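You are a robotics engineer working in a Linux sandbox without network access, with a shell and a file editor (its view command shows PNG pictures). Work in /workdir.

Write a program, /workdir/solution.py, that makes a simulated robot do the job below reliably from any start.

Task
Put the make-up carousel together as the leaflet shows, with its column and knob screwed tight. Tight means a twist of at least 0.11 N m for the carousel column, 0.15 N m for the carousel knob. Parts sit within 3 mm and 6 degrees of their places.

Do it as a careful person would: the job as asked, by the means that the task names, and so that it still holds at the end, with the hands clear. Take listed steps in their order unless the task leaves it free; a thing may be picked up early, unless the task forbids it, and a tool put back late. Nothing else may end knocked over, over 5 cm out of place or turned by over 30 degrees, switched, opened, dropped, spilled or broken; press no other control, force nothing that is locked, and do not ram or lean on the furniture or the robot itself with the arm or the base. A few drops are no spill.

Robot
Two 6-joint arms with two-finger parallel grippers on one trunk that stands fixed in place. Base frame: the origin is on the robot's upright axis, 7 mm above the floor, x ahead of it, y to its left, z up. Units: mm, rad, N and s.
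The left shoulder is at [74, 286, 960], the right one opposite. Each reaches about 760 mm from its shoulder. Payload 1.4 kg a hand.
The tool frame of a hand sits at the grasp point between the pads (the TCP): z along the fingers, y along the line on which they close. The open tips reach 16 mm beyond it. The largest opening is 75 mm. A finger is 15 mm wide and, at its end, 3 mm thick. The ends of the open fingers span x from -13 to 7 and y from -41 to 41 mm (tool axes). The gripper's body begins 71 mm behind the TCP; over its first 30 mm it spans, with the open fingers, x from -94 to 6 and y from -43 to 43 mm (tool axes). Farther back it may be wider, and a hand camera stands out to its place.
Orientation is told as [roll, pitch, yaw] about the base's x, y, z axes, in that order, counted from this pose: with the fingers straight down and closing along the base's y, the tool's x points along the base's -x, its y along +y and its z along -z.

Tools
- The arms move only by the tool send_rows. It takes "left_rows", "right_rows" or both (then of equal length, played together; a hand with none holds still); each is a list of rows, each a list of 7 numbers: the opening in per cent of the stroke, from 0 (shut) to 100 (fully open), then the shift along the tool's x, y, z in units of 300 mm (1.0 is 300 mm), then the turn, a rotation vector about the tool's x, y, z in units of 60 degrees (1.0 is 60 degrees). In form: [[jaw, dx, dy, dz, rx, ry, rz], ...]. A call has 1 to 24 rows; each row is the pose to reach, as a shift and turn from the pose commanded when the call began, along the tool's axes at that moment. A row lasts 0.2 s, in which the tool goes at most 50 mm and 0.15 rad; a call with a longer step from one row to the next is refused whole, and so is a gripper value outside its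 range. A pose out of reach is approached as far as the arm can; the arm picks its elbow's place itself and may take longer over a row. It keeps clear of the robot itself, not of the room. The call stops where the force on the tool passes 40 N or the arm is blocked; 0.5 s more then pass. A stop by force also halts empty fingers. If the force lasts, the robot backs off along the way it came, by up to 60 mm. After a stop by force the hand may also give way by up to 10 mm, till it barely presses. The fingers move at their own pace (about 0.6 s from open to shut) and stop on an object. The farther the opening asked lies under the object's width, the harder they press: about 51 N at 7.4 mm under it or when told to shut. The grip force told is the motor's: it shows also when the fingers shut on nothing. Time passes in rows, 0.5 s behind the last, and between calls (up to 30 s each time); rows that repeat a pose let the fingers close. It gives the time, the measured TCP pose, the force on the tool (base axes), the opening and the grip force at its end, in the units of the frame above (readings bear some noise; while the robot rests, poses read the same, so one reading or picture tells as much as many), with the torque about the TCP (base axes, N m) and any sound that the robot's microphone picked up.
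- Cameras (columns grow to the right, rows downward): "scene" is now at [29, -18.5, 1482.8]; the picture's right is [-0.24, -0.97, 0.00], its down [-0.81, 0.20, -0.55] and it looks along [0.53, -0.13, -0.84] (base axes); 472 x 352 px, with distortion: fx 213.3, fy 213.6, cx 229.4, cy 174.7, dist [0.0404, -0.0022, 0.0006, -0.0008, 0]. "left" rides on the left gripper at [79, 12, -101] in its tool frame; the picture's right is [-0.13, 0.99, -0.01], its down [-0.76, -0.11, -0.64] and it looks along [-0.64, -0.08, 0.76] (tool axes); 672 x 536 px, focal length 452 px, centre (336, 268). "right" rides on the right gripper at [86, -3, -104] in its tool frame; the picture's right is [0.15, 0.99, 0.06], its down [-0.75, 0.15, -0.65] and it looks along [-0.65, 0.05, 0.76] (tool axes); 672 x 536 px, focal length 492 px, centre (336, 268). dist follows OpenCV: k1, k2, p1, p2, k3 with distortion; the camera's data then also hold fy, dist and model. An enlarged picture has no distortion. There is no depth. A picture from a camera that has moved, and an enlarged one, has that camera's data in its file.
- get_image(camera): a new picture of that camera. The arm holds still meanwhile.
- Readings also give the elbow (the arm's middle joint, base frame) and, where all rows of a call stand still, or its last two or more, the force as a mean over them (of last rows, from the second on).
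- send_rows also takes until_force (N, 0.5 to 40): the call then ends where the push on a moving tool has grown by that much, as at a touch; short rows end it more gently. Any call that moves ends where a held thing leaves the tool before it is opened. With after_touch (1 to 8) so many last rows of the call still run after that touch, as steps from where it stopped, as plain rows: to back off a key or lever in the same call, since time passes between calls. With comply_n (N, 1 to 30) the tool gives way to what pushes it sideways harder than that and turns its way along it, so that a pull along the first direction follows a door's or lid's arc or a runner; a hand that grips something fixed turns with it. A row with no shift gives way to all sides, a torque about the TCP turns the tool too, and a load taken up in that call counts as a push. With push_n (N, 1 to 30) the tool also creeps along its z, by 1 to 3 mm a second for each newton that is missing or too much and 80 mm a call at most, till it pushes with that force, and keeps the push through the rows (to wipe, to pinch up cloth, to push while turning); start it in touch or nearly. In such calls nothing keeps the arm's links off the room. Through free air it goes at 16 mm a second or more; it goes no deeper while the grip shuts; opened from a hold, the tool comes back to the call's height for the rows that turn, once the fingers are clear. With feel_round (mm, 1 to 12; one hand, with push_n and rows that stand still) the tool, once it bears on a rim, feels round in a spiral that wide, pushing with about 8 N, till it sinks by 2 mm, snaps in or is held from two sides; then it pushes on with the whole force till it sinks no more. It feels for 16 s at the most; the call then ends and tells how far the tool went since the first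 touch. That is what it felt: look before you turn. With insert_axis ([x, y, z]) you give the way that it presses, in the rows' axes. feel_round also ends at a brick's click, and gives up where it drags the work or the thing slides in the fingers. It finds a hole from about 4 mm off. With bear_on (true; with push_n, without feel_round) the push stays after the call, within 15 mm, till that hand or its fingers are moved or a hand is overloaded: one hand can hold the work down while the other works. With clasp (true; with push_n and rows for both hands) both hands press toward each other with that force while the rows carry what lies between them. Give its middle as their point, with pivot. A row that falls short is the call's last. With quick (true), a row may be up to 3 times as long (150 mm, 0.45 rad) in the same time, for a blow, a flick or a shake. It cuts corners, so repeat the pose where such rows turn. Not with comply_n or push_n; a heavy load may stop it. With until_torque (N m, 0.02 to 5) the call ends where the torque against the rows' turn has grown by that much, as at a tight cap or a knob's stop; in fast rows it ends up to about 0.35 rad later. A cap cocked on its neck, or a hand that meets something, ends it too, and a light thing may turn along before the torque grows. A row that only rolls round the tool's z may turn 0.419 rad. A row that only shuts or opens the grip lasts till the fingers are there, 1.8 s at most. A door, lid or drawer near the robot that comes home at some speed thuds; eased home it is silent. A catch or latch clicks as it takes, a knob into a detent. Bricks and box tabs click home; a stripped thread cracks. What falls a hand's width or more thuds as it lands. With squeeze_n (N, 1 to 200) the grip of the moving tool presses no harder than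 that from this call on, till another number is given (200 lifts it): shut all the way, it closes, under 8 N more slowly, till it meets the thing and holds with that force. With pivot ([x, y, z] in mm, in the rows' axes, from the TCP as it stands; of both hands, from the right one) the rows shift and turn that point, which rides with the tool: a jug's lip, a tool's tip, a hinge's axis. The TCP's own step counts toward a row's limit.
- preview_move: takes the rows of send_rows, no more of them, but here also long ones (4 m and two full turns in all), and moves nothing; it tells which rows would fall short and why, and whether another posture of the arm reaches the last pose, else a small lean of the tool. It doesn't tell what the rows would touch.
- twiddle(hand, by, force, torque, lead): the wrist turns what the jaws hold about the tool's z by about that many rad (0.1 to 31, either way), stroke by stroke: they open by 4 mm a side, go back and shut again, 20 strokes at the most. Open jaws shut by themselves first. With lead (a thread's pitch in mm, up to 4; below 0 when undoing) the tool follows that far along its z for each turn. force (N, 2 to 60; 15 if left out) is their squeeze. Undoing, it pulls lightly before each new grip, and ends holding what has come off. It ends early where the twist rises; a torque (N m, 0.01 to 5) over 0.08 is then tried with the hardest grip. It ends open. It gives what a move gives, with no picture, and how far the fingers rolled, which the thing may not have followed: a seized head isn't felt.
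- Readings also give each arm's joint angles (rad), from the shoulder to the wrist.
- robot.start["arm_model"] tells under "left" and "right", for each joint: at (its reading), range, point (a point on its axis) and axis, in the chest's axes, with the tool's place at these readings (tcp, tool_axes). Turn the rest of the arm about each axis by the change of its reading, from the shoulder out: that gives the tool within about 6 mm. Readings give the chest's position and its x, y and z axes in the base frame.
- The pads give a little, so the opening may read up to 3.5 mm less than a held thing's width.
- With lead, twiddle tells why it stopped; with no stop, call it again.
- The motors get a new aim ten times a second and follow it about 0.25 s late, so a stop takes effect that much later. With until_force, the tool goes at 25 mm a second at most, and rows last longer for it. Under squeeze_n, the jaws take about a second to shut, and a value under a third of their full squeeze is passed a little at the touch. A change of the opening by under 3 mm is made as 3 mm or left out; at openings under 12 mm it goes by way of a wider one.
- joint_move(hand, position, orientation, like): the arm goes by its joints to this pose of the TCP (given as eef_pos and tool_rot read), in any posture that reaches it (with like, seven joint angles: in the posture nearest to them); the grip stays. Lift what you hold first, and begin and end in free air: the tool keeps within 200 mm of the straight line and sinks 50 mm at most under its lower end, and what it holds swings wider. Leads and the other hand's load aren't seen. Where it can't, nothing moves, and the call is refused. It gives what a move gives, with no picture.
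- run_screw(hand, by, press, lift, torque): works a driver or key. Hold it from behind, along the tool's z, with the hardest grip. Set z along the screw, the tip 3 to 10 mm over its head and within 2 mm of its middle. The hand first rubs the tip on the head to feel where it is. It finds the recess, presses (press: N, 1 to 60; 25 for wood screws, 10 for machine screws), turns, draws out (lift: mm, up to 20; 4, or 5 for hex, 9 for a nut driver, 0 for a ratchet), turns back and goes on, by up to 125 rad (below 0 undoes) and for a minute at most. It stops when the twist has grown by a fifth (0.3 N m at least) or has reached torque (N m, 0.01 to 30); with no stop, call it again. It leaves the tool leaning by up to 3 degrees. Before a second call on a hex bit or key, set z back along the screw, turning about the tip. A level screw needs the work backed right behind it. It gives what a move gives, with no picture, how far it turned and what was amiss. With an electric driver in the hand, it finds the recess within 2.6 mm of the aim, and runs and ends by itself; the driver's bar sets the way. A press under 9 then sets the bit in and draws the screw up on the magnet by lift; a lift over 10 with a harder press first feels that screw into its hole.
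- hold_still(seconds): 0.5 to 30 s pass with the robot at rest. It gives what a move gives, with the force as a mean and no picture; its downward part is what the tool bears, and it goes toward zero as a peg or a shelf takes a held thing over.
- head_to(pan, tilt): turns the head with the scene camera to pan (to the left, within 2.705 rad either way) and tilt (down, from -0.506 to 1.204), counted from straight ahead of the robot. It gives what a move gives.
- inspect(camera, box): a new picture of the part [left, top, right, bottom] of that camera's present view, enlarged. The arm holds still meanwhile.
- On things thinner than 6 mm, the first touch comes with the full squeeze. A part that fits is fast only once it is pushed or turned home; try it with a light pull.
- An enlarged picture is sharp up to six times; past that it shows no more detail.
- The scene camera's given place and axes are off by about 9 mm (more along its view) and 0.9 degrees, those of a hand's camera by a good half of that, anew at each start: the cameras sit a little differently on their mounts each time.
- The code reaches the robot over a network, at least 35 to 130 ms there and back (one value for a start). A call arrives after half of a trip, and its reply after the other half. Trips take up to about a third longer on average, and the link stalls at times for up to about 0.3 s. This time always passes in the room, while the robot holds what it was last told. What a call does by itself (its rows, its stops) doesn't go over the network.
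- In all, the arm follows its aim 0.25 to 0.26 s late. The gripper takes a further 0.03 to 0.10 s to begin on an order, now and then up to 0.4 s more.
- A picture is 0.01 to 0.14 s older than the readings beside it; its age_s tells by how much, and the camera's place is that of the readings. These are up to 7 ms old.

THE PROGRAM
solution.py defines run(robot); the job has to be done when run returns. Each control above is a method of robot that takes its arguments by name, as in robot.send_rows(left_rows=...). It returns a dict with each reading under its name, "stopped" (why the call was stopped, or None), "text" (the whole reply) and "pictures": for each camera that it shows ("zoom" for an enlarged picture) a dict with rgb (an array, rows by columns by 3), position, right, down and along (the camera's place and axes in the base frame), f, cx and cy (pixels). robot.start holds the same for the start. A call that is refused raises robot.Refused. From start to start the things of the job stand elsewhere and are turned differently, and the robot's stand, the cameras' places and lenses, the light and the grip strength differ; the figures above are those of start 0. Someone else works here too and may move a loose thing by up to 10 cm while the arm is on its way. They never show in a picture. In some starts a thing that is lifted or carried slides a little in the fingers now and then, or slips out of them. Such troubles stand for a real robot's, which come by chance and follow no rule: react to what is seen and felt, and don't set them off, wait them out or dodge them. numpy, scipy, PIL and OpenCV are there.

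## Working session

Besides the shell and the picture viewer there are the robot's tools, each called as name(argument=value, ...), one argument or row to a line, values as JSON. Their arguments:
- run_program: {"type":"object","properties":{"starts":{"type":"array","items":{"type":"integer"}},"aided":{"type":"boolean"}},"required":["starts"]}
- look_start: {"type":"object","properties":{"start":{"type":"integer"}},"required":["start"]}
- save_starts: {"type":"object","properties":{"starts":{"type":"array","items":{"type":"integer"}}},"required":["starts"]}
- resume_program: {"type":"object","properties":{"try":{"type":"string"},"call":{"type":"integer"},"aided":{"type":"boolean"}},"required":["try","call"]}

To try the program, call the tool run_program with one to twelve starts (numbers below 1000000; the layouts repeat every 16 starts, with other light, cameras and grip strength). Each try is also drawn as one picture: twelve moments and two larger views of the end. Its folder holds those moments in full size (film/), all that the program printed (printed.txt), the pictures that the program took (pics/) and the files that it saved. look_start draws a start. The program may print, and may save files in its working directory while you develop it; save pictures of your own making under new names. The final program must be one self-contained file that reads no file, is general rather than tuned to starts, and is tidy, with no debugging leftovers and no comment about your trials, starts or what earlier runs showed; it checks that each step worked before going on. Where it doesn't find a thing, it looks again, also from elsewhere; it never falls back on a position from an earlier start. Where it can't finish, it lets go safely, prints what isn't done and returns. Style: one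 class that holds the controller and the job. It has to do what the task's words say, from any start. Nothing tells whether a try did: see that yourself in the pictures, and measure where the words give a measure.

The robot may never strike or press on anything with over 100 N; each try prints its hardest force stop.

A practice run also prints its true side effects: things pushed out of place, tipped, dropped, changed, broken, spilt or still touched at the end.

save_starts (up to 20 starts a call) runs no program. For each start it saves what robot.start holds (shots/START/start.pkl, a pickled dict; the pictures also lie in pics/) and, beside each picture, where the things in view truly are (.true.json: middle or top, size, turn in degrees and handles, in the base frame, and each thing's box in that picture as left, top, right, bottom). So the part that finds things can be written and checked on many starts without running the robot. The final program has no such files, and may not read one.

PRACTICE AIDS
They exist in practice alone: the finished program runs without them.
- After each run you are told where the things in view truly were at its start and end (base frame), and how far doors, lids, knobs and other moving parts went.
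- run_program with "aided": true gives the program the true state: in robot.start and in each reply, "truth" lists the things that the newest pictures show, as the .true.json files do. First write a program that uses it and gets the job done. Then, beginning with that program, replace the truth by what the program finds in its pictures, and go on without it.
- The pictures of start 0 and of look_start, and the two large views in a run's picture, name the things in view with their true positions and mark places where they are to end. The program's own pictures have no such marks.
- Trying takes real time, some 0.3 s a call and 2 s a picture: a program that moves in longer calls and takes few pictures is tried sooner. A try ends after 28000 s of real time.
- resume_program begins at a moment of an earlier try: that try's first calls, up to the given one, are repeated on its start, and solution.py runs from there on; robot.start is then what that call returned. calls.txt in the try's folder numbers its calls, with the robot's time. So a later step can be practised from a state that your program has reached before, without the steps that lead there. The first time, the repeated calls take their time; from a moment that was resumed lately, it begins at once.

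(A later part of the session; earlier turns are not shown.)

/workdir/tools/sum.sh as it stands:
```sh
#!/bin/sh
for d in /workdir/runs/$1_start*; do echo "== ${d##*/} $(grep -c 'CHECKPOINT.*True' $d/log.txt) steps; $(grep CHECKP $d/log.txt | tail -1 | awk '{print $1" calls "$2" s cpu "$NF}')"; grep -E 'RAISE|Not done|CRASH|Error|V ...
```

run_program(
  starts=[66,62,65,70,71,72,73,74,75,76,77,82],
  aided=true,
)

```text
start 66: the program ran to its end; ended at 1421 s after 1043 calls; force stops 0; side effects: none; picture: runs/032_start66/film.png
truly, at the start (base frame, mm): carousel foot middle [461.0, -151.0, 767.0], turned 79.0 degrees; ball ring middle [481.0, -508.0, 749.0], turned 175.0 degrees; lower carousel tier middle [718.0, -5.0, 767.0], turned 172.0 degrees; carousel divider middle [446.0, -392.0, 775.0], turned 163.0 degrees; carousel divider middle [420.0, -423.0, 775.0], turned 156.0 degrees; carousel divider middle [377.0, -434.0, 775.0], turned 146.0 degrees; carousel divider middle [383.0, -473.0, 775.0], turned 145.0 degrees; upper carousel tier middle [632.0, -348.0, 753.0], turned 124.0 degrees; brush cup middle [473.0, 228.0, 772.0], turned 115.0 degrees; brush cup middle [582.0, 19.0, 772.0], turned -142.0 degrees; brush cup middle [585.0, 204.0, 772.0], turned -152.0 degrees; carousel column middle [558.0, 146.0, 758.0], turned 10.0 degrees; carousel knob middle [445.0, -25.0, 757.0], turned -133.0 degrees; divider holder middle [416.0, -415.0, 754.0], turned -122.0 degrees; boxed mascara middle [441.0, -576.0, 755.0], turned 1.0 degrees; pink gift box right front ear middle [330.0, -747.0, 745.0], turned to -0.0 degrees (shut 90.0, open 0.0)
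truly, at the end (base frame, mm): lower carousel tier middle [445.0, -93.0, 790.0], turned -93.0 degrees; carousel divider middle [448.0, -41.0, 795.0], turned -93.0 degrees; carousel divider middle [401.0, -65.0, 795.0], turned 147.0 degrees; carousel divider middle [397.0, -117.0, 795.0], turned -153.0 degrees; carousel divider middle [442.0, -146.0, 795.0], turned -93.0 degrees; upper carousel tier middle [444.0, -94.0, 893.0], turned 147.0 degrees; brush cup middle [424.0, -54.0, 916.0], turned 8.0 degrees; brush cup middle [489.0, -96.0, 916.0], turned -115.0 degrees; brush cup middle [420.0, -131.0, 916.0], turned -155.0 degrees; carousel knob middle [445.0, -93.0, 913.0], turned -128.0 degrees; pink gift box right front ear middle [330.0, -747.0, 745.0], turned to -0.0 degrees (shut 90.0, open 0.0); boxed mascara middle [441.0, -576.0, 755.0], turned 1.0 degrees; divider holder middle [414.0, -417.0, 754.0], turned -122.0 degrees; pink gift box inner wall middle [451.0, -711.0, 745.0], turned to -0.0 degrees (shut 90.0, open 0.0); pink gift box right side middle [311.0, -853.0, 745.0], turned to 0.0 degrees (shut 90.0, open 0.0); pink gift box wall top middle [446.0, -739.0, 745.0], turned to -0.0 degrees (shut 90.0, open 0.0)
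truly, parts that move: pink gift box right front ear turns from 90 (shut) to 0 (open) degrees: -0 at the start, -0 to -0 on the way, -0 at the end; pink gift box inner wall turns from 90 (shut) to 0 (open) degrees: -0 at the start, -0 to -0 on the way, -0 at the end; pink gift box right side turns from 90 (shut) to 0 (open) degrees: 0 at the start, 0 to 0 on the way, 0 at the end; pink gift box wall top turns from 90 (shut) to 0 (open) degrees: -0 at the start, -0 to -0 on the way, -0 at the end

start 62: the program ran to its end; ended at 1946 s after 1328 calls; force stops 0; side effects: none; picture: runs/032_start62/film.png
truly, at the start (base frame, mm): carousel foot middle [560.0, 164.0, 753.0], turned -12.0 degrees; ball ring middle [477.0, 16.0, 736.0], turned 5.0 degrees; lower carousel tier middle [498.0, 441.0, 753.0], turned 95.0 degrees; carousel divider middle [486.0, -101.0, 761.0], turned -148.0 degrees; carousel divider middle [498.0, -127.0, 761.0], turned -145.0 degrees; carousel divider middle [487.0, -170.0, 761.0], turned -149.0 degrees; carousel divider middle [527.0, -206.0, 761.0], turned -149.0 degrees; carousel divider middle [548.0, -235.0, 761.0], turned -155.0 degrees; carousel divider middle [564.0, -249.0, 761.0], turned 32.0 degrees; upper carousel tier middle [679.0, -76.0, 740.0], turned 170.0 degrees; brush cup middle [361.0, 213.0, 759.0], turned 153.0 degrees; brush cup middle [297.0, 353.0, 759.0], turned 172.0 degrees; brush cup middle [338.0, 454.0, 759.0], turned -16.0 degrees; carousel column middle [392.0, -45.0, 743.0], turned -164.0 degrees; carousel knob middle [563.0, 284.0, 743.0], turned 167.0 degrees; pink gift box right front ear middle [579.0, -509.0, 732.0], turned to -0.0 degrees (shut 90.0, open 0.0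)
truly, at the end (base frame, mm): lower carousel tier middle [418.0, 95.0, 776.0], turned 28.0 degrees; carousel divider middle [372.0, 70.0, 781.0], turned -152.0 degrees; carousel divider middle [462.0, 68.0, 781.0], turned 148.0 degrees; carousel divider middle [374.0, 122.0, 781.0], turned -32.0 degrees; carousel divider middle [420.0, 147.0, 781.0], turned -92.0 degrees; carousel divider middle [417.0, 44.0, 781.0], turned 88.0 degrees; upper carousel tier middle [418.0, 95.0, 877.0], turned -92.0 degrees; brush cup middle [462.0, 94.0, 900.0], turned -179.0 degrees; brush cup middle [398.0, 134.0, 900.0], turned -69.0 degrees; brush cup middle [395.0, 58.0, 900.0], turned -148.0 degrees; carousel knob middle [418.0, 95.0, 896.0], turned 133.0 degrees; bamboo tray middle [182.0, 823.0, 747.0], turned -31.0 degrees
truly, parts that move: pink gift box right front ear turns from 90 (shut) to 0 (open) degrees: -0 at the start, -0 to -0 on the way, -0 at the end

start 65: the program ran to its end; ended at 1542 s after 1236 calls; force stops 0; side effects: none; picture: runs/032_start65/film.png
truly, at the start (base frame, mm): carousel foot middle [661.0, -243.0, 761.0], turned -126.0 degrees; ball ring middle [475.0, -212.0, 741.0], turned -7.0 degrees; lower carousel tier middle [736.0, -22.0, 761.0], turned -45.0 degrees; carousel divider middle [394.0, -397.0, 771.0], turned 18.0 degrees; carousel divider middle [405.0, -432.0, 771.0], turned 18.0 degrees; carousel divider middle [416.0, -466.0, 771.0], turned 18.0 degrees; carousel divider middle [424.0, -486.0, 771.0], turned -155.0 degrees; carousel divider middle [449.0, -547.0, 771.0], turned -167.0 degrees; carousel divider middle [461.0, -580.0, 771.0], turned -150.0 degrees; upper carousel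 tier middle [661.0, -488.0, 746.0], turned 175.0 degrees; brush cup middle [495.0, -18.0, 767.0], turned 115.0 degrees; brush cup middle [552.0, 4.0, 767.0], turned 70.0 degrees; brush cup middle [538.0, 95.0, 767.0], turned -62.0 degrees; carousel column middle [471.0, -89.0, 751.0], turned 121.0 degrees; carousel knob middle [582.0, 145.0, 750.0], turned 128.0 degrees; divider holder middle [422.0, -484.0, 747.0], turned -72.0 degrees
truly, at the end (base frame, mm): carousel foot middle [485.0, -60.0, 761.0], turned -125.0 degrees; lower carousel tier middle [485.0, -61.0, 788.0], turned -34.0 degrees; carousel divider middle [489.0, -2.0, 793.0], turned 87.0 degrees; carousel divider middle [534.0, -94.0, 793.0], turned -34.0 degrees; carousel divider middle [538.0, -35.0, 793.0], turned 26.0 degrees; carousel divider middle [436.0, -28.0, 793.0], turned 146.0 degrees; carousel divider middle [432.0, -87.0, 793.0], turned -154.0 degrees; carousel divider middle [481.0, -121.0, 793.0], turned -94.0 degrees; upper carousel tier middle [485.0, -61.0, 903.0], turned -154.0 degrees; brush cup middle [434.0, -57.0, 929.0], turned -80.0 degrees; brush cup middle [513.0, -19.0, 929.0], turned 96.0 degrees; brush cup middle [507.0, -106.0, 929.0], turned -57.0 degrees; carousel column middle [485.0, -61.0, 858.0], turned 164.0 degrees; carousel knob middle [485.0, -61.0, 925.0], turned 102.0 degrees; boxed mascara middle [401.0, -634.0, 746.0], turned -38.0 degrees; divider holder middle [420.0, -479.0, 747.0], turned -72.0 degrees

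start 70: the program ran to its end; ended at 1308 s after 1040 calls; force stops 0; side effects: none; picture: runs/032_start70/film.png
truly, at the start (base frame, mm): carousel foot middle [530.0, -2.0, 757.0], turned -29.0 degrees; ball ring middle [728.0, 77.0, 737.0], turned 0.0 degrees; lower carousel tier middle [646.0, 286.0, 757.0], turned -75.0 degrees; carousel divider middle [468.0, -185.0, 767.0], turned 177.0 degrees; carousel divider middle [449.0, -222.0, 767.0], turned -178.0 degrees; carousel divider middle [441.0, -271.0, 767.0], turned 175.0 degrees; carousel divider middle [436.0, -293.0, 767.0], turned 178.0 degrees; carousel divider middle [430.0, -353.0, 767.0], turned 175.0 degrees; carousel divider middle [431.0, -380.0, 767.0], turned -5.0 degrees; upper carousel tier middle [741.0, -314.0, 742.0], turned 117.0 degrees; brush cup middle [452.0, 310.0, 763.0], turned 91.0 degrees; brush cup middle [470.0, 225.0, 763.0], turned 162.0 degrees; brush cup middle [397.0, 395.0, 763.0], turned 123.0 degrees; carousel column middle [653.0, -145.0, 747.0], turned -1.0 degrees; carousel knob middle [378.0, 122.0, 746.0], turned -45.0 degrees; divider holder middle [439.0, -289.0, 743.0], turned -95.0 degrees
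truly, at the end (base frame, mm): lower carousel tier middle [443.0, -61.0, 784.0], turned -156.0 degrees; carousel divider middle [436.0, -120.0, 789.0], turned -96.0 degrees; carousel divider middle [395.0, -25.0, 789.0], turned 144.0 degrees; carousel divider middle [388.0, -84.0, 789.0], turned -156.0 degrees; carousel divider middle [449.0, -2.0, 789.0], turned 84.0 degrees; upper carousel tier middle [442.0, -60.0, 900.0], turned -156.0 degrees; brush cup middle [463.0, -106.0, 926.0], turned -21.0 degrees; brush cup middle [391.0, -54.0, 926.0], turned 114.0 degrees; brush cup middle [472.0, -20.0, 926.0], turned 132.0 degrees; carousel knob middle [443.0, -61.0, 923.0], turned 106.0 degrees; pink gift box right front ear middle [439.0, -617.0, 732.0], turned to -0.0 degrees (shut 90.0, open 0.0); bamboo tray middle [367.0, 771.0, 747.0], turned -44.0 degrees; pink gift box right side middle [440.0, -724.0, 732.0], turned to 0.0 degrees (shut 90.0, open 0.0); boxed mascara middle [492.0, -422.0, 741.0], turned 35.0 degrees; pink gift box inner wall middle [550.0, -558.0, 732.0], turned to -0.0 degrees (shut 90.0, open 0.0); pink gift box wall top middle [551.0, -587.0, 732.0], turned to -0.0 degrees (shut 90.0, open 0.0)
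truly, parts that move: pink gift box right front ear turns from 90 (shut) to 0 (open) degrees: -0 at the start, -0 to -0 on the way, -0 at the end; pink gift box right side turns from 90 (shut) to 0 (open) degrees: 0 at the start, 0 to 0 on the way, 0 at the end; pink gift box inner wall turns from 90 (shut) to 0 (open) degrees: -0 at the start, -0 to -0 on the way, -0 at the end; pink gift box wall top turns from 90 (shut) to 0 (open) degrees: -0 at the start, -0 to -0 on the way, -0 at the end

start 71: the program ran to its end; ended at 1306 s after 1012 calls; force stops 0; side effects: none; picture: runs/032_start71/film.png
truly, at the start (base frame, mm): carousel foot middle [675.0, -159.0, 766.0], turned 88.0 degrees; ball ring middle [449.0, -200.0, 747.0], turned -110.0 degrees; lower carousel tier middle [643.0, 90.0, 766.0], turned -92.0 degrees; carousel divider middle [448.0, -298.0, 776.0], turned 167.0 degrees; carousel divider middle [430.0, -344.0, 776.0], turned 178.0 degrees; carousel divider middle [432.0, -367.0, 776.0], turned 167.0 degrees; carousel divider middle [422.0, -387.0, 776.0], turned 170.0 degrees; carousel divider middle [416.0, -421.0, 776.0], turned -9.0 degrees; carousel divider middle [409.0, -471.0, 776.0], turned -13.0 degrees; upper carousel tier middle [597.0, -381.0, 752.0], turned -3.0 degrees; brush cup middle [565.0, 200.0, 772.0], turned 25.0 degrees; brush cup middle [471.0, 54.0, 772.0], turned 27.0 degrees; brush cup middle [406.0, 108.0, 772.0], turned -128.0 degrees; carousel column middle [469.0, -115.0, 757.0], turned -71.0 degrees; carousel knob middle [479.0, 138.0, 755.0], turned -154.0 degrees; divider holder middle [428.0, -384.0, 753.0], turned -103.0 degrees
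truly, at the end (base frame, mm): lower carousel tier middle [463.0, -81.0, 792.0], turned -95.0 degrees; carousel divider middle [417.0, -47.0, 798.0], turned 145.0 degrees; carousel divider middle [468.0, -23.0, 798.0], turned -94.0 degrees; carousel divider middle [412.0, -105.0, 798.0], turned -155.0 degrees; carousel divider middle [458.0, -138.0, 798.0], turned 85.0 degrees; upper carousel tier middle [463.0, -81.0, 904.0], turned -36.0 degrees; brush cup middle [483.0, -125.0, 929.0], turned 47.0 degrees; brush cup middle [491.0, -41.0, 929.0], turned 87.0 degrees; brush cup middle [415.0, -77.0, 929.0], turned -147.0 degrees; carousel knob middle [463.0, -81.0, 926.0], turned 65.0 degrees; bamboo tray middle [425.0, 607.0, 758.0], turned -47.0 degrees; boxed mascara middle [446.0, -599.0, 751.0], turned -52.0 degrees; hair towel middle [206.0, 870.0, 774.0], its own corners [[87.0, 906.0, 744.0], [221.0, 879.0, 744.0], [262.0, 777.0, 744.0], [165.0, 965.0, 745.0]], 18% lying open; divider holder middle [428.0, -384.0, 753.0], turned -103.0 degrees; pink gift box right front ear middle [435.0, -783.0, 743.0], turned to -0.0 degrees (shut 90.0, open 0.0)
truly, parts that move: pink gift box right front ear turns from 90 (shut) to 0 (open) degrees: -0 at the start, -0 to -0 on the way, -0 at the end

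start 72: the program ran to its end; ended at 1420 s after 1119 calls; force stops 0; side effects: none; picture: runs/032_start72/film.png
truly, at the start (base frame, mm): carousel foot middle [535.0, -48.0, 757.0], turned 153.0 degrees; ball ring middle [454.0, 227.0, 739.0], turned 164.0 degrees; lower carousel tier middle [653.0, 287.0, 757.0], turned 32.0 degrees; carousel divider middle [454.0, -218.0, 767.0], turned -157.0 degrees; carousel divider middle [455.0, -250.0, 767.0], turned -170.0 degrees; carousel divider middle [464.0, -280.0, 767.0], turned -168.0 degrees; carousel divider middle [492.0, -337.0, 767.0], turned -172.0 degrees; carousel divider middle [508.0, -370.0, 767.0], turned -170.0 degrees; carousel divider middle [508.0, -395.0, 767.0], turned 15.0 degrees; upper carousel tier middle [659.0, -256.0, 743.0], turned -153.0 degrees; brush cup middle [704.0, 31.0, 764.0], turned 142.0 degrees; brush cup middle [521.0, 311.0, 764.0], turned -112.0 degrees; brush cup middle [423.0, 344.0, 764.0], turned 166.0 degrees; carousel column middle [403.0, -81.0, 748.0], turned 105.0 degrees; carousel knob middle [656.0, -46.0, 747.0], turned 87.0 degrees; boxed mascara middle [392.0, -512.0, 744.0], turned 41.0 degrees
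truly, at the end (base frame, mm): lower carousel tier middle [425.0, -97.0, 783.0], turned 29.0 degrees; carousel divider middle [376.0, -124.0, 788.0], turned -151.0 degrees; carousel divider middle [377.0, -68.0, 788.0], turned 149.0 degrees; carousel divider middle [424.0, -153.0, 788.0], turned -91.0 degrees; carousel divider middle [473.0, -127.0, 788.0], turned 149.0 degrees; carousel divider middle [426.0, -40.0, 788.0], turned -91.0 degrees; carousel divider middle [475.0, -70.0, 788.0], turned 29.0 degrees; upper carousel tier middle [425.0, -97.0, 893.0], turned -91.0 degrees; brush cup middle [399.0, -139.0, 918.0], turned 117.0 degrees; brush cup middle [472.0, -98.0, 918.0], turned 141.0 degrees; brush cup middle [401.0, -54.0, 918.0], turned -119.0 degrees; carousel knob middle [425.0, -97.0, 914.0], turned -175.0 degrees; boxed mascara middle [392.0, -512.0, 744.0], turned 41.0 degrees; pink gift box right front ear middle [382.0, -621.0, 734.0], turned to -0.0 degrees (shut 90.0, open 0.0); pink gift box right side middle [375.0, -728.0, 734.0], turned to 0.0 degrees (shut 90.0, open 0.0); bamboo tray middle [427.0, 768.0, 750.0], turned -49.0 degrees
truly, parts that move: pink gift box right front ear turns from 90 (shut) to 0 (open) degrees: -0 at the start, -0 to -0 on the way, -0 at the end; pink gift box right side turns from 90 (shut) to 0 (open) degrees: 0 at the start, 0 to 0 on the way, 0 at the end

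start 73: the program ran to its end; ended at 1434 s after 1094 calls; force stops 0; side effects: none; picture: runs/032_start73/film.png
truly, at the start (base frame, mm): carousel foot middle [554.0, -35.0, 761.0], turned -35.0 degrees; ball ring middle [368.0, 106.0, 742.0], turned 3.0 degrees; lower carousel tier middle [605.0, 216.0, 761.0], turned -175.0 degrees; carousel divider middle [361.0, -284.0, 770.0], turned -144.0 degrees; carousel divider middle [373.0, -315.0, 770.0], turned -151.0 degrees; carousel divider middle [409.0, -350.0, 770.0], turned 23.0 degrees; carousel divider middle [423.0, -382.0, 770.0], turned -157.0 degrees; carousel divider middle [430.0, -406.0, 770.0], turned -151.0 degrees; carousel divider middle [465.0, -430.0, 770.0], turned -172.0 degrees; upper carousel tier middle [600.0, -339.0, 747.0], turned -133.0 degrees; brush cup middle [366.0, 206.0, 767.0], turned 61.0 degrees; brush cup middle [441.0, 151.0, 767.0], turned -61.0 degrees; brush cup middle [417.0, 275.0, 767.0], turned -47.0 degrees; carousel column middle [371.0, -120.0, 752.0], turned 143.0 degrees; carousel knob middle [379.0, -45.0, 751.0], turned -145.0 degrees; boxed mascara middle [358.0, -578.0, 747.0], turned 52.0 degrees
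truly, at the end (base frame, mm): lower carousel tier middle [388.0, -167.0, 787.0], turned 145.0 degrees; carousel divider middle [337.0, -191.0, 792.0], turned -155.0 degrees; carousel divider middle [393.0, -110.0, 792.0], turned 85.0 degrees; carousel divider middle [341.0, -135.0, 792.0], turned 145.0 degrees; upper carousel tier middle [388.0, -168.0, 897.0], turned -154.0 degrees; brush cup middle [409.0, -211.0, 922.0], turned 67.0 degrees; brush cup middle [339.0, -164.0, 922.0], turned -121.0 degrees; brush cup middle [414.0, -127.0, 922.0], turned 158.0 degrees; carousel knob middle [388.0, -167.0, 919.0], turned -90.0 degrees; boxed mascara middle [358.0, -578.0, 747.0], turned 52.0 degrees; bamboo tray middle [374.0, 670.0, 754.0], turned -48.0 degrees; pink gift box right front ear middle [358.0, -719.0, 738.0], turned to -0.0 degrees (shut 90.0, open 0.0); divider holder middle [416.0, -365.0, 748.0], turned -67.0 degrees; pink gift box inner wall middle [473.0, -668.0, 738.0], turned to -0.0 degrees (shut 90.0, open 0.0); pink gift box right side middle [352.0, -826.0, 738.0], turned to 0.0 degrees (shut 90.0, open 0.0); pink gift box wall top middle [471.0, -696.0, 738.0], turned to -0.0 degrees (shut 90.0, open 0.0)
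truly, parts that move: pink gift box right front ear turns from 90 (shut) to 0 (open) degrees: -0 at the start, -0 to -0 on the way, -0 at the end; pink gift box inner wall turns from 90 (shut) to 0 (open) degrees: -0 at the start, -0 to -0 on the way, -0 at the end; pink gift box right side turns from 90 (shut) to 0 (open) degrees: 0 at the start, 0 to 0 on the way, 0 at the end; pink gift box wall top turns from 90 (shut) to 0 (open) degrees: -0 at the start, -0 to -0 on the way, -0 at the end

start 74: the program ran to its end; ended at 1480 s after 1068 calls; force stops 0; side effects: none; picture: runs/032_start74/film.png
truly, at the start (base frame, mm): carousel foot middle [555.0, 28.0, 760.0], turned -96.0 degrees; ball ring middle [380.0, 83.0, 742.0], turned 167.0 degrees; lower carousel tier middle [585.0, 235.0, 760.0], turned -76.0 degrees; carousel divider middle [536.0, -226.0, 769.0], turned 0.0 degrees; carousel divider middle [560.0, -244.0, 769.0], turned -167.0 degrees; carousel divider middle [516.0, -270.0, 769.0], turned -171.0 degrees; carousel divider middle [512.0, -317.0, 769.0], turned 1.0 degrees; carousel divider middle [520.0, -370.0, 769.0], turned -179.0 degrees; carousel divider middle [537.0, -390.0, 769.0], turned 0.0 degrees; upper carousel tier middle [778.0, -203.0, 747.0], turned -141.0 degrees; brush cup middle [406.0, 297.0, 766.0], turned 80.0 degrees; brush cup middle [385.0, 182.0, 766.0], turned -160.0 degrees; brush cup middle [552.0, 375.0, 766.0], turned 13.0 degrees; carousel column middle [550.0, -120.0, 752.0], turned -168.0 degrees; carousel knob middle [711.0, 41.0, 750.0], turned -35.0 degrees; pink gift box right front ear middle [473.0, -641.0, 739.0], turned to -0.0 degrees (shut 90.0, open 0.0)
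truly, at the end (base frame, mm): lower carousel tier middle [434.0, -37.0, 784.0], turned -94.0 degrees; carousel divider middle [438.0, 16.0, 789.0], turned -93.0 degrees; carousel divider middle [431.0, -90.0, 789.0], turned -94.0 degrees; carousel divider middle [390.0, -7.0, 789.0], turned 146.0 degrees; carousel divider middle [387.0, -60.0, 789.0], turned -154.0 degrees; upper carousel tier middle [435.0, -37.0, 888.0], turned -96.0 degrees; brush cup middle [408.0, -73.0, 911.0], turned -62.0 degrees; brush cup middle [415.0, 4.0, 911.0], turned -90.0 degrees; brush cup middle [480.0, -41.0, 911.0], turned 23.0 degrees; carousel knob middle [434.0, -37.0, 908.0], turned -114.0 degrees; bamboo tray middle [325.0, 741.0, 754.0], turned -41.0 degrees; pink gift box right front ear middle [473.0, -641.0, 739.0], turned to -0.0 degrees (shut 90.0, open 0.0); pink gift box right side middle [480.0, -748.0, 739.0], turned to 0.0 degrees (shut 90.0, open 0.0)
truly, parts that move: pink gift box right front ear turns from 90 (shut) to 0 (open) degrees: -0 at the start, -0 to -0 on the way, -0 at the end; pink gift box right side turns from 90 (shut) to 0 (open) degrees: 0 at the start, 0 to 0 on the way, 0 at the end

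start 75: the program ran to its end; ended at 1685 s after 1299 calls; force stops 0; side effects: spin rack tipped; spin rack on the floor; picture: runs/032_start75/film.png
truly, at the start (base frame, mm): carousel foot middle [638.0, -33.0, 766.0], turned -80.0 degrees; ball ring middle [470.0, -156.0, 747.0], turned 55.0 degrees; lower carousel tier middle [634.0, 237.0, 766.0], turned -110.0 degrees; carousel divider middle [491.0, -220.0, 775.0], turned 19.0 degrees; carousel divider middle [479.0, -271.0, 775.0], turned -168.0 degrees; carousel divider middle [508.0, -307.0, 775.0], turned -163.0 degrees; carousel divider middle [526.0, -320.0, 775.0], turned -161.0 degrees; carousel divider middle [534.0, -341.0, 775.0], turned -170.0 degrees; carousel divider middle [567.0, -369.0, 775.0], turned -169.0 degrees; upper carousel tier middle [671.0, -259.0, 751.0], turned 154.0 degrees; brush cup middle [486.0, 287.0, 772.0], turned -33.0 degrees; brush cup middle [664.0, 89.0, 772.0], turned 175.0 degrees; brush cup middle [464.0, 97.0, 772.0], turned -39.0 degrees; carousel column middle [749.0, -47.0, 756.0], turned 64.0 degrees; carousel knob middle [472.0, -68.0, 755.0], turned 170.0 degrees; boxed mascara middle [509.0, -579.0, 751.0], turned 41.0 degrees
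truly, at the end (base frame, mm): lower carousel tier middle [492.0, -51.0, 792.0], turned -93.0 degrees; carousel divider middle [495.0, 7.0, 797.0], turned -93.0 degrees; carousel divider middle [441.0, -77.0, 797.0], turned -152.0 degrees; carousel divider middle [489.0, -109.0, 797.0], turned -93.0 degrees; carousel divider middle [444.0, -20.0, 797.0], turned 147.0 degrees; upper carousel tier middle [491.0, -50.0, 903.0], turned -154.0 degrees; brush cup middle [443.0, -46.0, 928.0], turned -28.0 degrees; brush cup middle [513.0, -93.0, 928.0], turned 146.0 degrees; brush cup middle [518.0, -10.0, 928.0], turned -114.0 degrees; carousel knob middle [492.0, -51.0, 925.0], turned 170.0 degrees; bamboo tray middle [432.0, 702.0, 758.0], turned -45.0 degrees; boxed mascara middle [509.0, -579.0, 751.0], turned 41.0 degrees; pink gift box right front ear middle [485.0, -686.0, 742.0], turned to -0.0 degrees (shut 90.0, open 0.0)
truly, parts that move: pink gift box right front ear turns from 90 (shut) to 0 (open) degrees: -0 at the start, -0 to -0 on the way, -0 at the end

start 76: the program ran to its end; ended at 1853 s after 1424 calls; force stops 0; side effects: none; picture: runs/032_start76/film.png
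truly, at the start (base frame, mm): carousel foot middle [561.0, -117.0, 759.0], turned -78.0 degrees; ball ring middle [674.0, -199.0, 740.0], turned 128.0 degrees; lower carousel tier middle [643.0, 121.0, 759.0], turned -8.0 degrees; carousel divider middle [431.0, -300.0, 768.0], turned -5.0 degrees; carousel divider middle [423.0, -344.0, 768.0], turned 176.0 degrees; carousel divider middle [428.0, -381.0, 768.0], turned 169.0 degrees; carousel divider middle [422.0, -400.0, 768.0], turned -6.0 degrees; carousel divider middle [423.0, -421.0, 768.0], turned 179.0 degrees; carousel divider middle [416.0, -467.0, 768.0], turned -5.0 degrees; upper carousel tier middle [594.0, -335.0, 745.0], turned 98.0 degrees; brush cup middle [431.0, 123.0, 765.0], turned -122.0 degrees; brush cup middle [572.0, 288.0, 765.0], turned 68.0 degrees; brush cup middle [477.0, 292.0, 765.0], turned -80.0 degrees; carousel column middle [445.0, 58.0, 750.0], turned 149.0 degrees; carousel knob middle [679.0, -91.0, 748.0], turned -143.0 degrees; divider holder middle [423.0, -383.0, 746.0], turned -95.0 degrees
truly, at the end (base frame, mm): lower carousel tier middle [519.0, -8.0, 783.0], turned -34.0 degrees; carousel divider middle [524.0, 46.0, 788.0], turned -94.0 degrees; carousel divider middle [474.0, 22.0, 788.0], turned -34.0 degrees; carousel divider middle [470.0, -33.0, 788.0], turned -154.0 degrees; carousel divider middle [515.0, -63.0, 788.0], turned 86.0 degrees; upper carousel tier middle [519.0, -9.0, 890.0], turned 85.0 degrees; brush cup middle [472.0, -5.0, 913.0], turned -140.0 degrees; brush cup middle [545.0, 29.0, 913.0], turned 4.0 degrees; brush cup middle [539.0, -51.0, 913.0], turned 96.0 degrees; carousel column middle [519.0, -8.0, 848.0], turned 11.0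 degrees; carousel knob middle [519.0, -8.0, 910.0], turned 92.0 degrees; pink gift box right front ear middle [308.0, -684.0, 736.0], turned to -0.0 degrees (shut 90.0, open 0.0); boxed mascara middle [402.0, -551.0, 745.0], turned -14.0 degrees; pink gift box right side middle [288.0, -789.0, 736.0], turned to 0.0 degrees (shut 90.0, open 0.0); pink gift box inner wall middle [428.0, -648.0, 736.0], turned to -0.0 degrees (shut 90.0, open 0.0); pink gift box wall top middle [423.0, -676.0, 736.0], turned to -0.0 degrees (shut 90.0, open 0.0)
truly, parts that move: pink gift box right front ear turns from 90 (shut) to 0 (open) degrees: -0 at the start, -0 to -0 on the way, -0 at the end; pink gift box right side turns from 90 (shut) to 0 (open) degrees: 0 at the start, 0 to 0 on the way, 0 at the end; pink gift box inner wall turns from 90 (shut) to 0 (open) degrees: -0 at the start, -0 to -0 on the way, -0 at the end; pink gift box wall top turns from 90 (shut) to 0 (open) degrees: -0 at the start, -0 to -0 on the way, -0 at the end

start 77: the program ran to its end; ended at 1272 s after 969 calls; force stops 0; side effects: none; picture: runs/032_start77/film.png
truly, at the start (base frame, mm): carousel foot middle [624.0, -129.0, 768.0], turned 154.0 degrees; ball ring middle [484.0, -98.0, 749.0], turned 78.0 degrees; lower carousel tier middle [664.0, 157.0, 768.0], turned 28.0 degrees; carousel divider middle [362.0, -252.0, 777.0], turned -4.0 degrees; carousel divider middle [352.0, -302.0, 777.0], turned 171.0 degrees; carousel divider middle [358.0, -336.0, 777.0], turned 169.0 degrees; carousel divider middle [355.0, -357.0, 777.0], turned 176.0 degrees; carousel divider middle [333.0, -379.0, 777.0], turned -179.0 degrees; carousel divider middle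 [350.0, -427.0, 777.0], turned -4.0 degrees; upper carousel tier middle [568.0, -357.0, 753.0], turned -29.0 degrees; brush cup middle [518.0, 5.0, 774.0], turned -75.0 degrees; brush cup middle [411.0, 163.0, 774.0], turned -144.0 degrees; brush cup middle [464.0, 221.0, 774.0], turned -86.0 degrees; carousel column middle [429.0, -190.0, 759.0], turned 0.0 degrees; carousel knob middle [435.0, 289.0, 757.0], turned 142.0 degrees; divider holder middle [356.0, -340.0, 754.0], turned -94.0 degrees
truly, at the end (base frame, mm): lower carousel tier middle [428.0, -62.0, 794.0], turned 25.0 degrees; carousel divider middle [381.0, -29.0, 799.0], turned 145.0 degrees; carousel divider middle [423.0, -120.0, 799.0], turned -95.0 degrees; carousel divider middle [433.0, -5.0, 799.0], turned -95.0 degrees; carousel divider middle [377.0, -86.0, 799.0], turned -155.0 degrees; upper carousel tier middle [427.0, -62.0, 904.0], turned -35.0 degrees; brush cup middle [455.0, -23.0, 929.0], turned -113.0 degrees; brush cup middle [447.0, -106.0, 929.0], turned -131.0 degrees; brush cup middle [378.0, -58.0, 929.0], turned -61.0 degrees; carousel knob middle [428.0, -62.0, 926.0], turned -59.0 degrees; pink gift box right front ear middle [314.0, -687.0, 745.0], turned to -0.0 degrees (shut 90.0, open 0.0); boxed mascara middle [407.0, -516.0, 753.0], turned -25.0 degrees; pink gift box right side middle [296.0, -793.0, 745.0], turned to 0.0 degrees (shut 90.0, open 0.0); pink gift box inner wall middle [434.0, -649.0, 745.0], turned to -0.0 degrees (shut 90.0, open 0.0); pink gift box wall top middle [429.0, -677.0, 745.0], turned to -0.0 degrees (shut 90.0, open 0.0); divider holder middle [356.0, -338.0, 754.0], turned -95.0 degrees
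truly, parts that move: pink gift box right front ear turns from 90 (shut) to 0 (open) degrees: -0 at the start, -0 to -0 on the way, -0 at the end; pink gift box right side turns from 90 (shut) to 0 (open) degrees: 0 at the start, 0 to 0 on the way, 0 at the end; pink gift box inner wall turns from 90 (shut) to 0 (open) degrees: -0 at the start, -0 to -0 on the way, -0 at the end; pink gift box wall top turns from 90 (shut) to 0 (open) degrees: -0 at the start, -0 to -0 on the way, -0 at the end

start 82: the program ran to its end; ended at 1315 s after 1001 calls; force stops 0; side effects: none; picture: runs/032_start82/film.png
truly, at the start (base frame, mm): carousel foot middle [461.0, -151.0, 767.0], turned 79.0 degrees; ball ring middle [481.0, -508.0, 749.0], turned 175.0 degrees; lower carousel tier middle [718.0, -5.0, 767.0], turned 172.0 degrees; carousel divider middle [462.0, -337.0, 775.0], turned 143.0 degrees; carousel divider middle [430.0, -351.0, 775.0], turned 137.0 degrees; carousel divider middle [446.0, -392.0, 775.0], turned 163.0 degrees; carousel divider middle [420.0, -423.0, 775.0], turned 156.0 degrees; carousel divider middle [377.0, -434.0, 775.0], turned 146.0 degrees; carousel divider middle [383.0, -473.0, 775.0], turned 145.0 degrees; upper carousel tier middle [632.0, -348.0, 753.0], turned 124.0 degrees; brush cup middle [473.0, 228.0, 772.0], turned 115.0 degrees; brush cup middle [582.0, 19.0, 772.0], turned -142.0 degrees; brush cup middle [585.0, 204.0, 772.0], turned -152.0 degrees; carousel column middle [558.0, 146.0, 758.0], turned 10.0 degrees; carousel knob middle [445.0, -25.0, 757.0], turned -133.0 degrees; divider holder middle [416.0, -415.0, 754.0], turned -122.0 degrees
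truly, at the end (base frame, mm): lower carousel tier middle [436.0, -127.0, 790.0], turned 85.0 degrees; carousel divider middle [441.0, -75.0, 795.0], turned -95.0 degrees; carousel divider middle [432.0, -179.0, 795.0], turned -95.0 degrees; carousel divider middle [393.0, -96.0, 795.0], turned 145.0 degrees; carousel divider middle [389.0, -149.0, 795.0], turned -155.0 degrees; upper carousel tier middle [436.0, -127.0, 893.0], turned 144.0 degrees; brush cup middle [417.0, -86.0, 916.0], turned 124.0 degrees; brush cup middle [409.0, -163.0, 916.0], turned -59.0 degrees; brush cup middle [479.0, -132.0, 916.0], turned 171.0 degrees; carousel knob middle [436.0, -127.0, 913.0], turned -155.0 degrees; pink gift box right front ear middle [330.0, -747.0, 745.0], turned to -0.0 degrees (shut 90.0, open 0.0); boxed mascara middle [441.0, -576.0, 755.0], turned 1.0 degrees; divider holder middle [415.0, -415.0, 754.0], turned -122.0 degrees; pink gift box inner wall middle [451.0, -711.0, 745.0], turned to -0.0 degrees (shut 90.0, open 0.0); pink gift box right side middle [311.0, -853.0, 745.0], turned to 0.0 degrees (shut 90.0, open 0.0); pink gift box wall top middle [446.0, -739.0, 745.0], turned to -0.0 degrees (shut 90.0, open 0.0)
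truly, parts that move: pink gift box right front ear turns from 90 (shut) to 0 (open) degrees: -0 at the start, -0 to -0 on the way, -0 at the end; pink gift box inner wall turns from 90 (shut) to 0 (open) degrees: -0 at the start, -0 to -0 on the way, -0 at the end; pink gift box right side turns from 90 (shut) to 0 (open) degrees: 0 at the start, 0 to 0 on the way, 0 at the end; pink gift box wall top turns from 90 (shut) to 0 (open) degrees: -0 at the start, -0 to -0 on the way, -0 at the end
```

```bash
cd /workdir && ls runs | tail -30 && tools/sum.sh 032 160 | head -120
```

```text
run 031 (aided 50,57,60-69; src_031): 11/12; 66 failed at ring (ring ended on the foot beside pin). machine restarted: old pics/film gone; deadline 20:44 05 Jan
restart emptied runs 022-031 and src_0xx snapshots (src/, tools/ intact; src_031 re-copied). runs<=021 survive
030_start54
030_start55
030_start56
030_start57
030_start58
030_start59
031_start50
031_start57
031_start60
031_start61
031_start62
031_start63
031_start64
031_start65
031_start66
031_start67
031_start68
031_start69
032_start62
032_start65
032_start66
032_start70
032_start71
032_start72
032_start73
032_start74
032_start75
032_start76
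032_start77
032_start82
== 032_start62 19 steps; 1328 calls 1945 s cpu 126
464 638 ("the divider can't be put in place as it is held")
3  564 787 ('a divider is nowhere to be seen')
== 032_start65 19 steps; 1236 calls 1542 s cpu 72
== 032_start66 19 steps; 1043 calls 1420 s cpu 67
980 1353 ("the fingers don't get to the cup")
993 1370 ('the right arm fell short')
== 032_start70 19 steps; 1040 calls 1308 s cpu 59
== 032_start71 19 steps; 1012 calls 1306 s cpu 62
== 032_start72 19 steps; 1119 calls 1420 s cpu 73
756 911 ('the right arm fell short')
== 032_start73 19 steps; 1094 calls 1434 s cpu 70
788 976 ('the fingers missed the divider')
== 032_start74 19 steps; 1068 calls 1479 s cpu 67
== 032_start75 19 steps; 1299 calls 1685 s cpu 101
515 610 ('the column has moved')
1017 1334 ("the fingers don't get to the cup")
1171 1533 ("the cup doesn't sit right")
1243 1629 ('the left arm was stopped: stopped in row 5 (left hand): the held thing left the tool; the commanded pose is now the measured one')
== 032_start76 19 steps; 1424 calls 1852 s cpu 119
2  207 287 ('the divider has moved')
3  381 473 ("the divider isn't as it seemed")
697 883 ('the fingers missed the divider')
1304 1711 ('the left arm was stopped: stopped in row 8 (left hand): the held thing left the tool; the commanded pose is now the measured one')
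1377 1801 ('the left arm was stopped: stopped in row 5 (left hand): the held thing left the tool; the commanded pose is now the measured one')
== 032_start77 19 steps; 969 calls 1271 s cpu 63
== 032_start82 19 steps; 1001 calls 1315 s cpu 63
48 96 ("the knob isn't where it should be")
```

```bash
cd /workdir && ls runs/032_start75 | head -30 && ls runs/032_start75/film | head -20 && wc -l src/*.py
```

```text
calls.txt
cp1062.pkl
cp118.pkl
cp1232.pkl
cp1291.pkl
cp1299.pkl
cp164.pkl
cp199.pkl
cp234.pkl
cp275.pkl
cp314.pkl
cp359.pkl
cp400.pkl
cp442.pkl
cp46.pkl
cp604.pkl
cp690.pkl
cp727.pkl
cp813.pkl
cp983.pkl
film
film.png
log.txt
o0009.jpg
o0011.jpg
o0013.jpg
o0016.jpg
o0018.jpg
o0021.jpg
o0023.jpg
00_0s.png
01_56s.png
02_115s.png
03_162s.png
04_251s.png
05_387s.png
06_598s.png
07_779s.png
08_961s.png
09_1128s.png
10_1392s.png
11_1685s.png
   556 src/a_geometry.py
   223 src/b_vision.py
   632 src/c_estimate.py
   249 src/d_motion.py
   446 src/e_handling.py
   414 src/f_job.py
  2520 total
```

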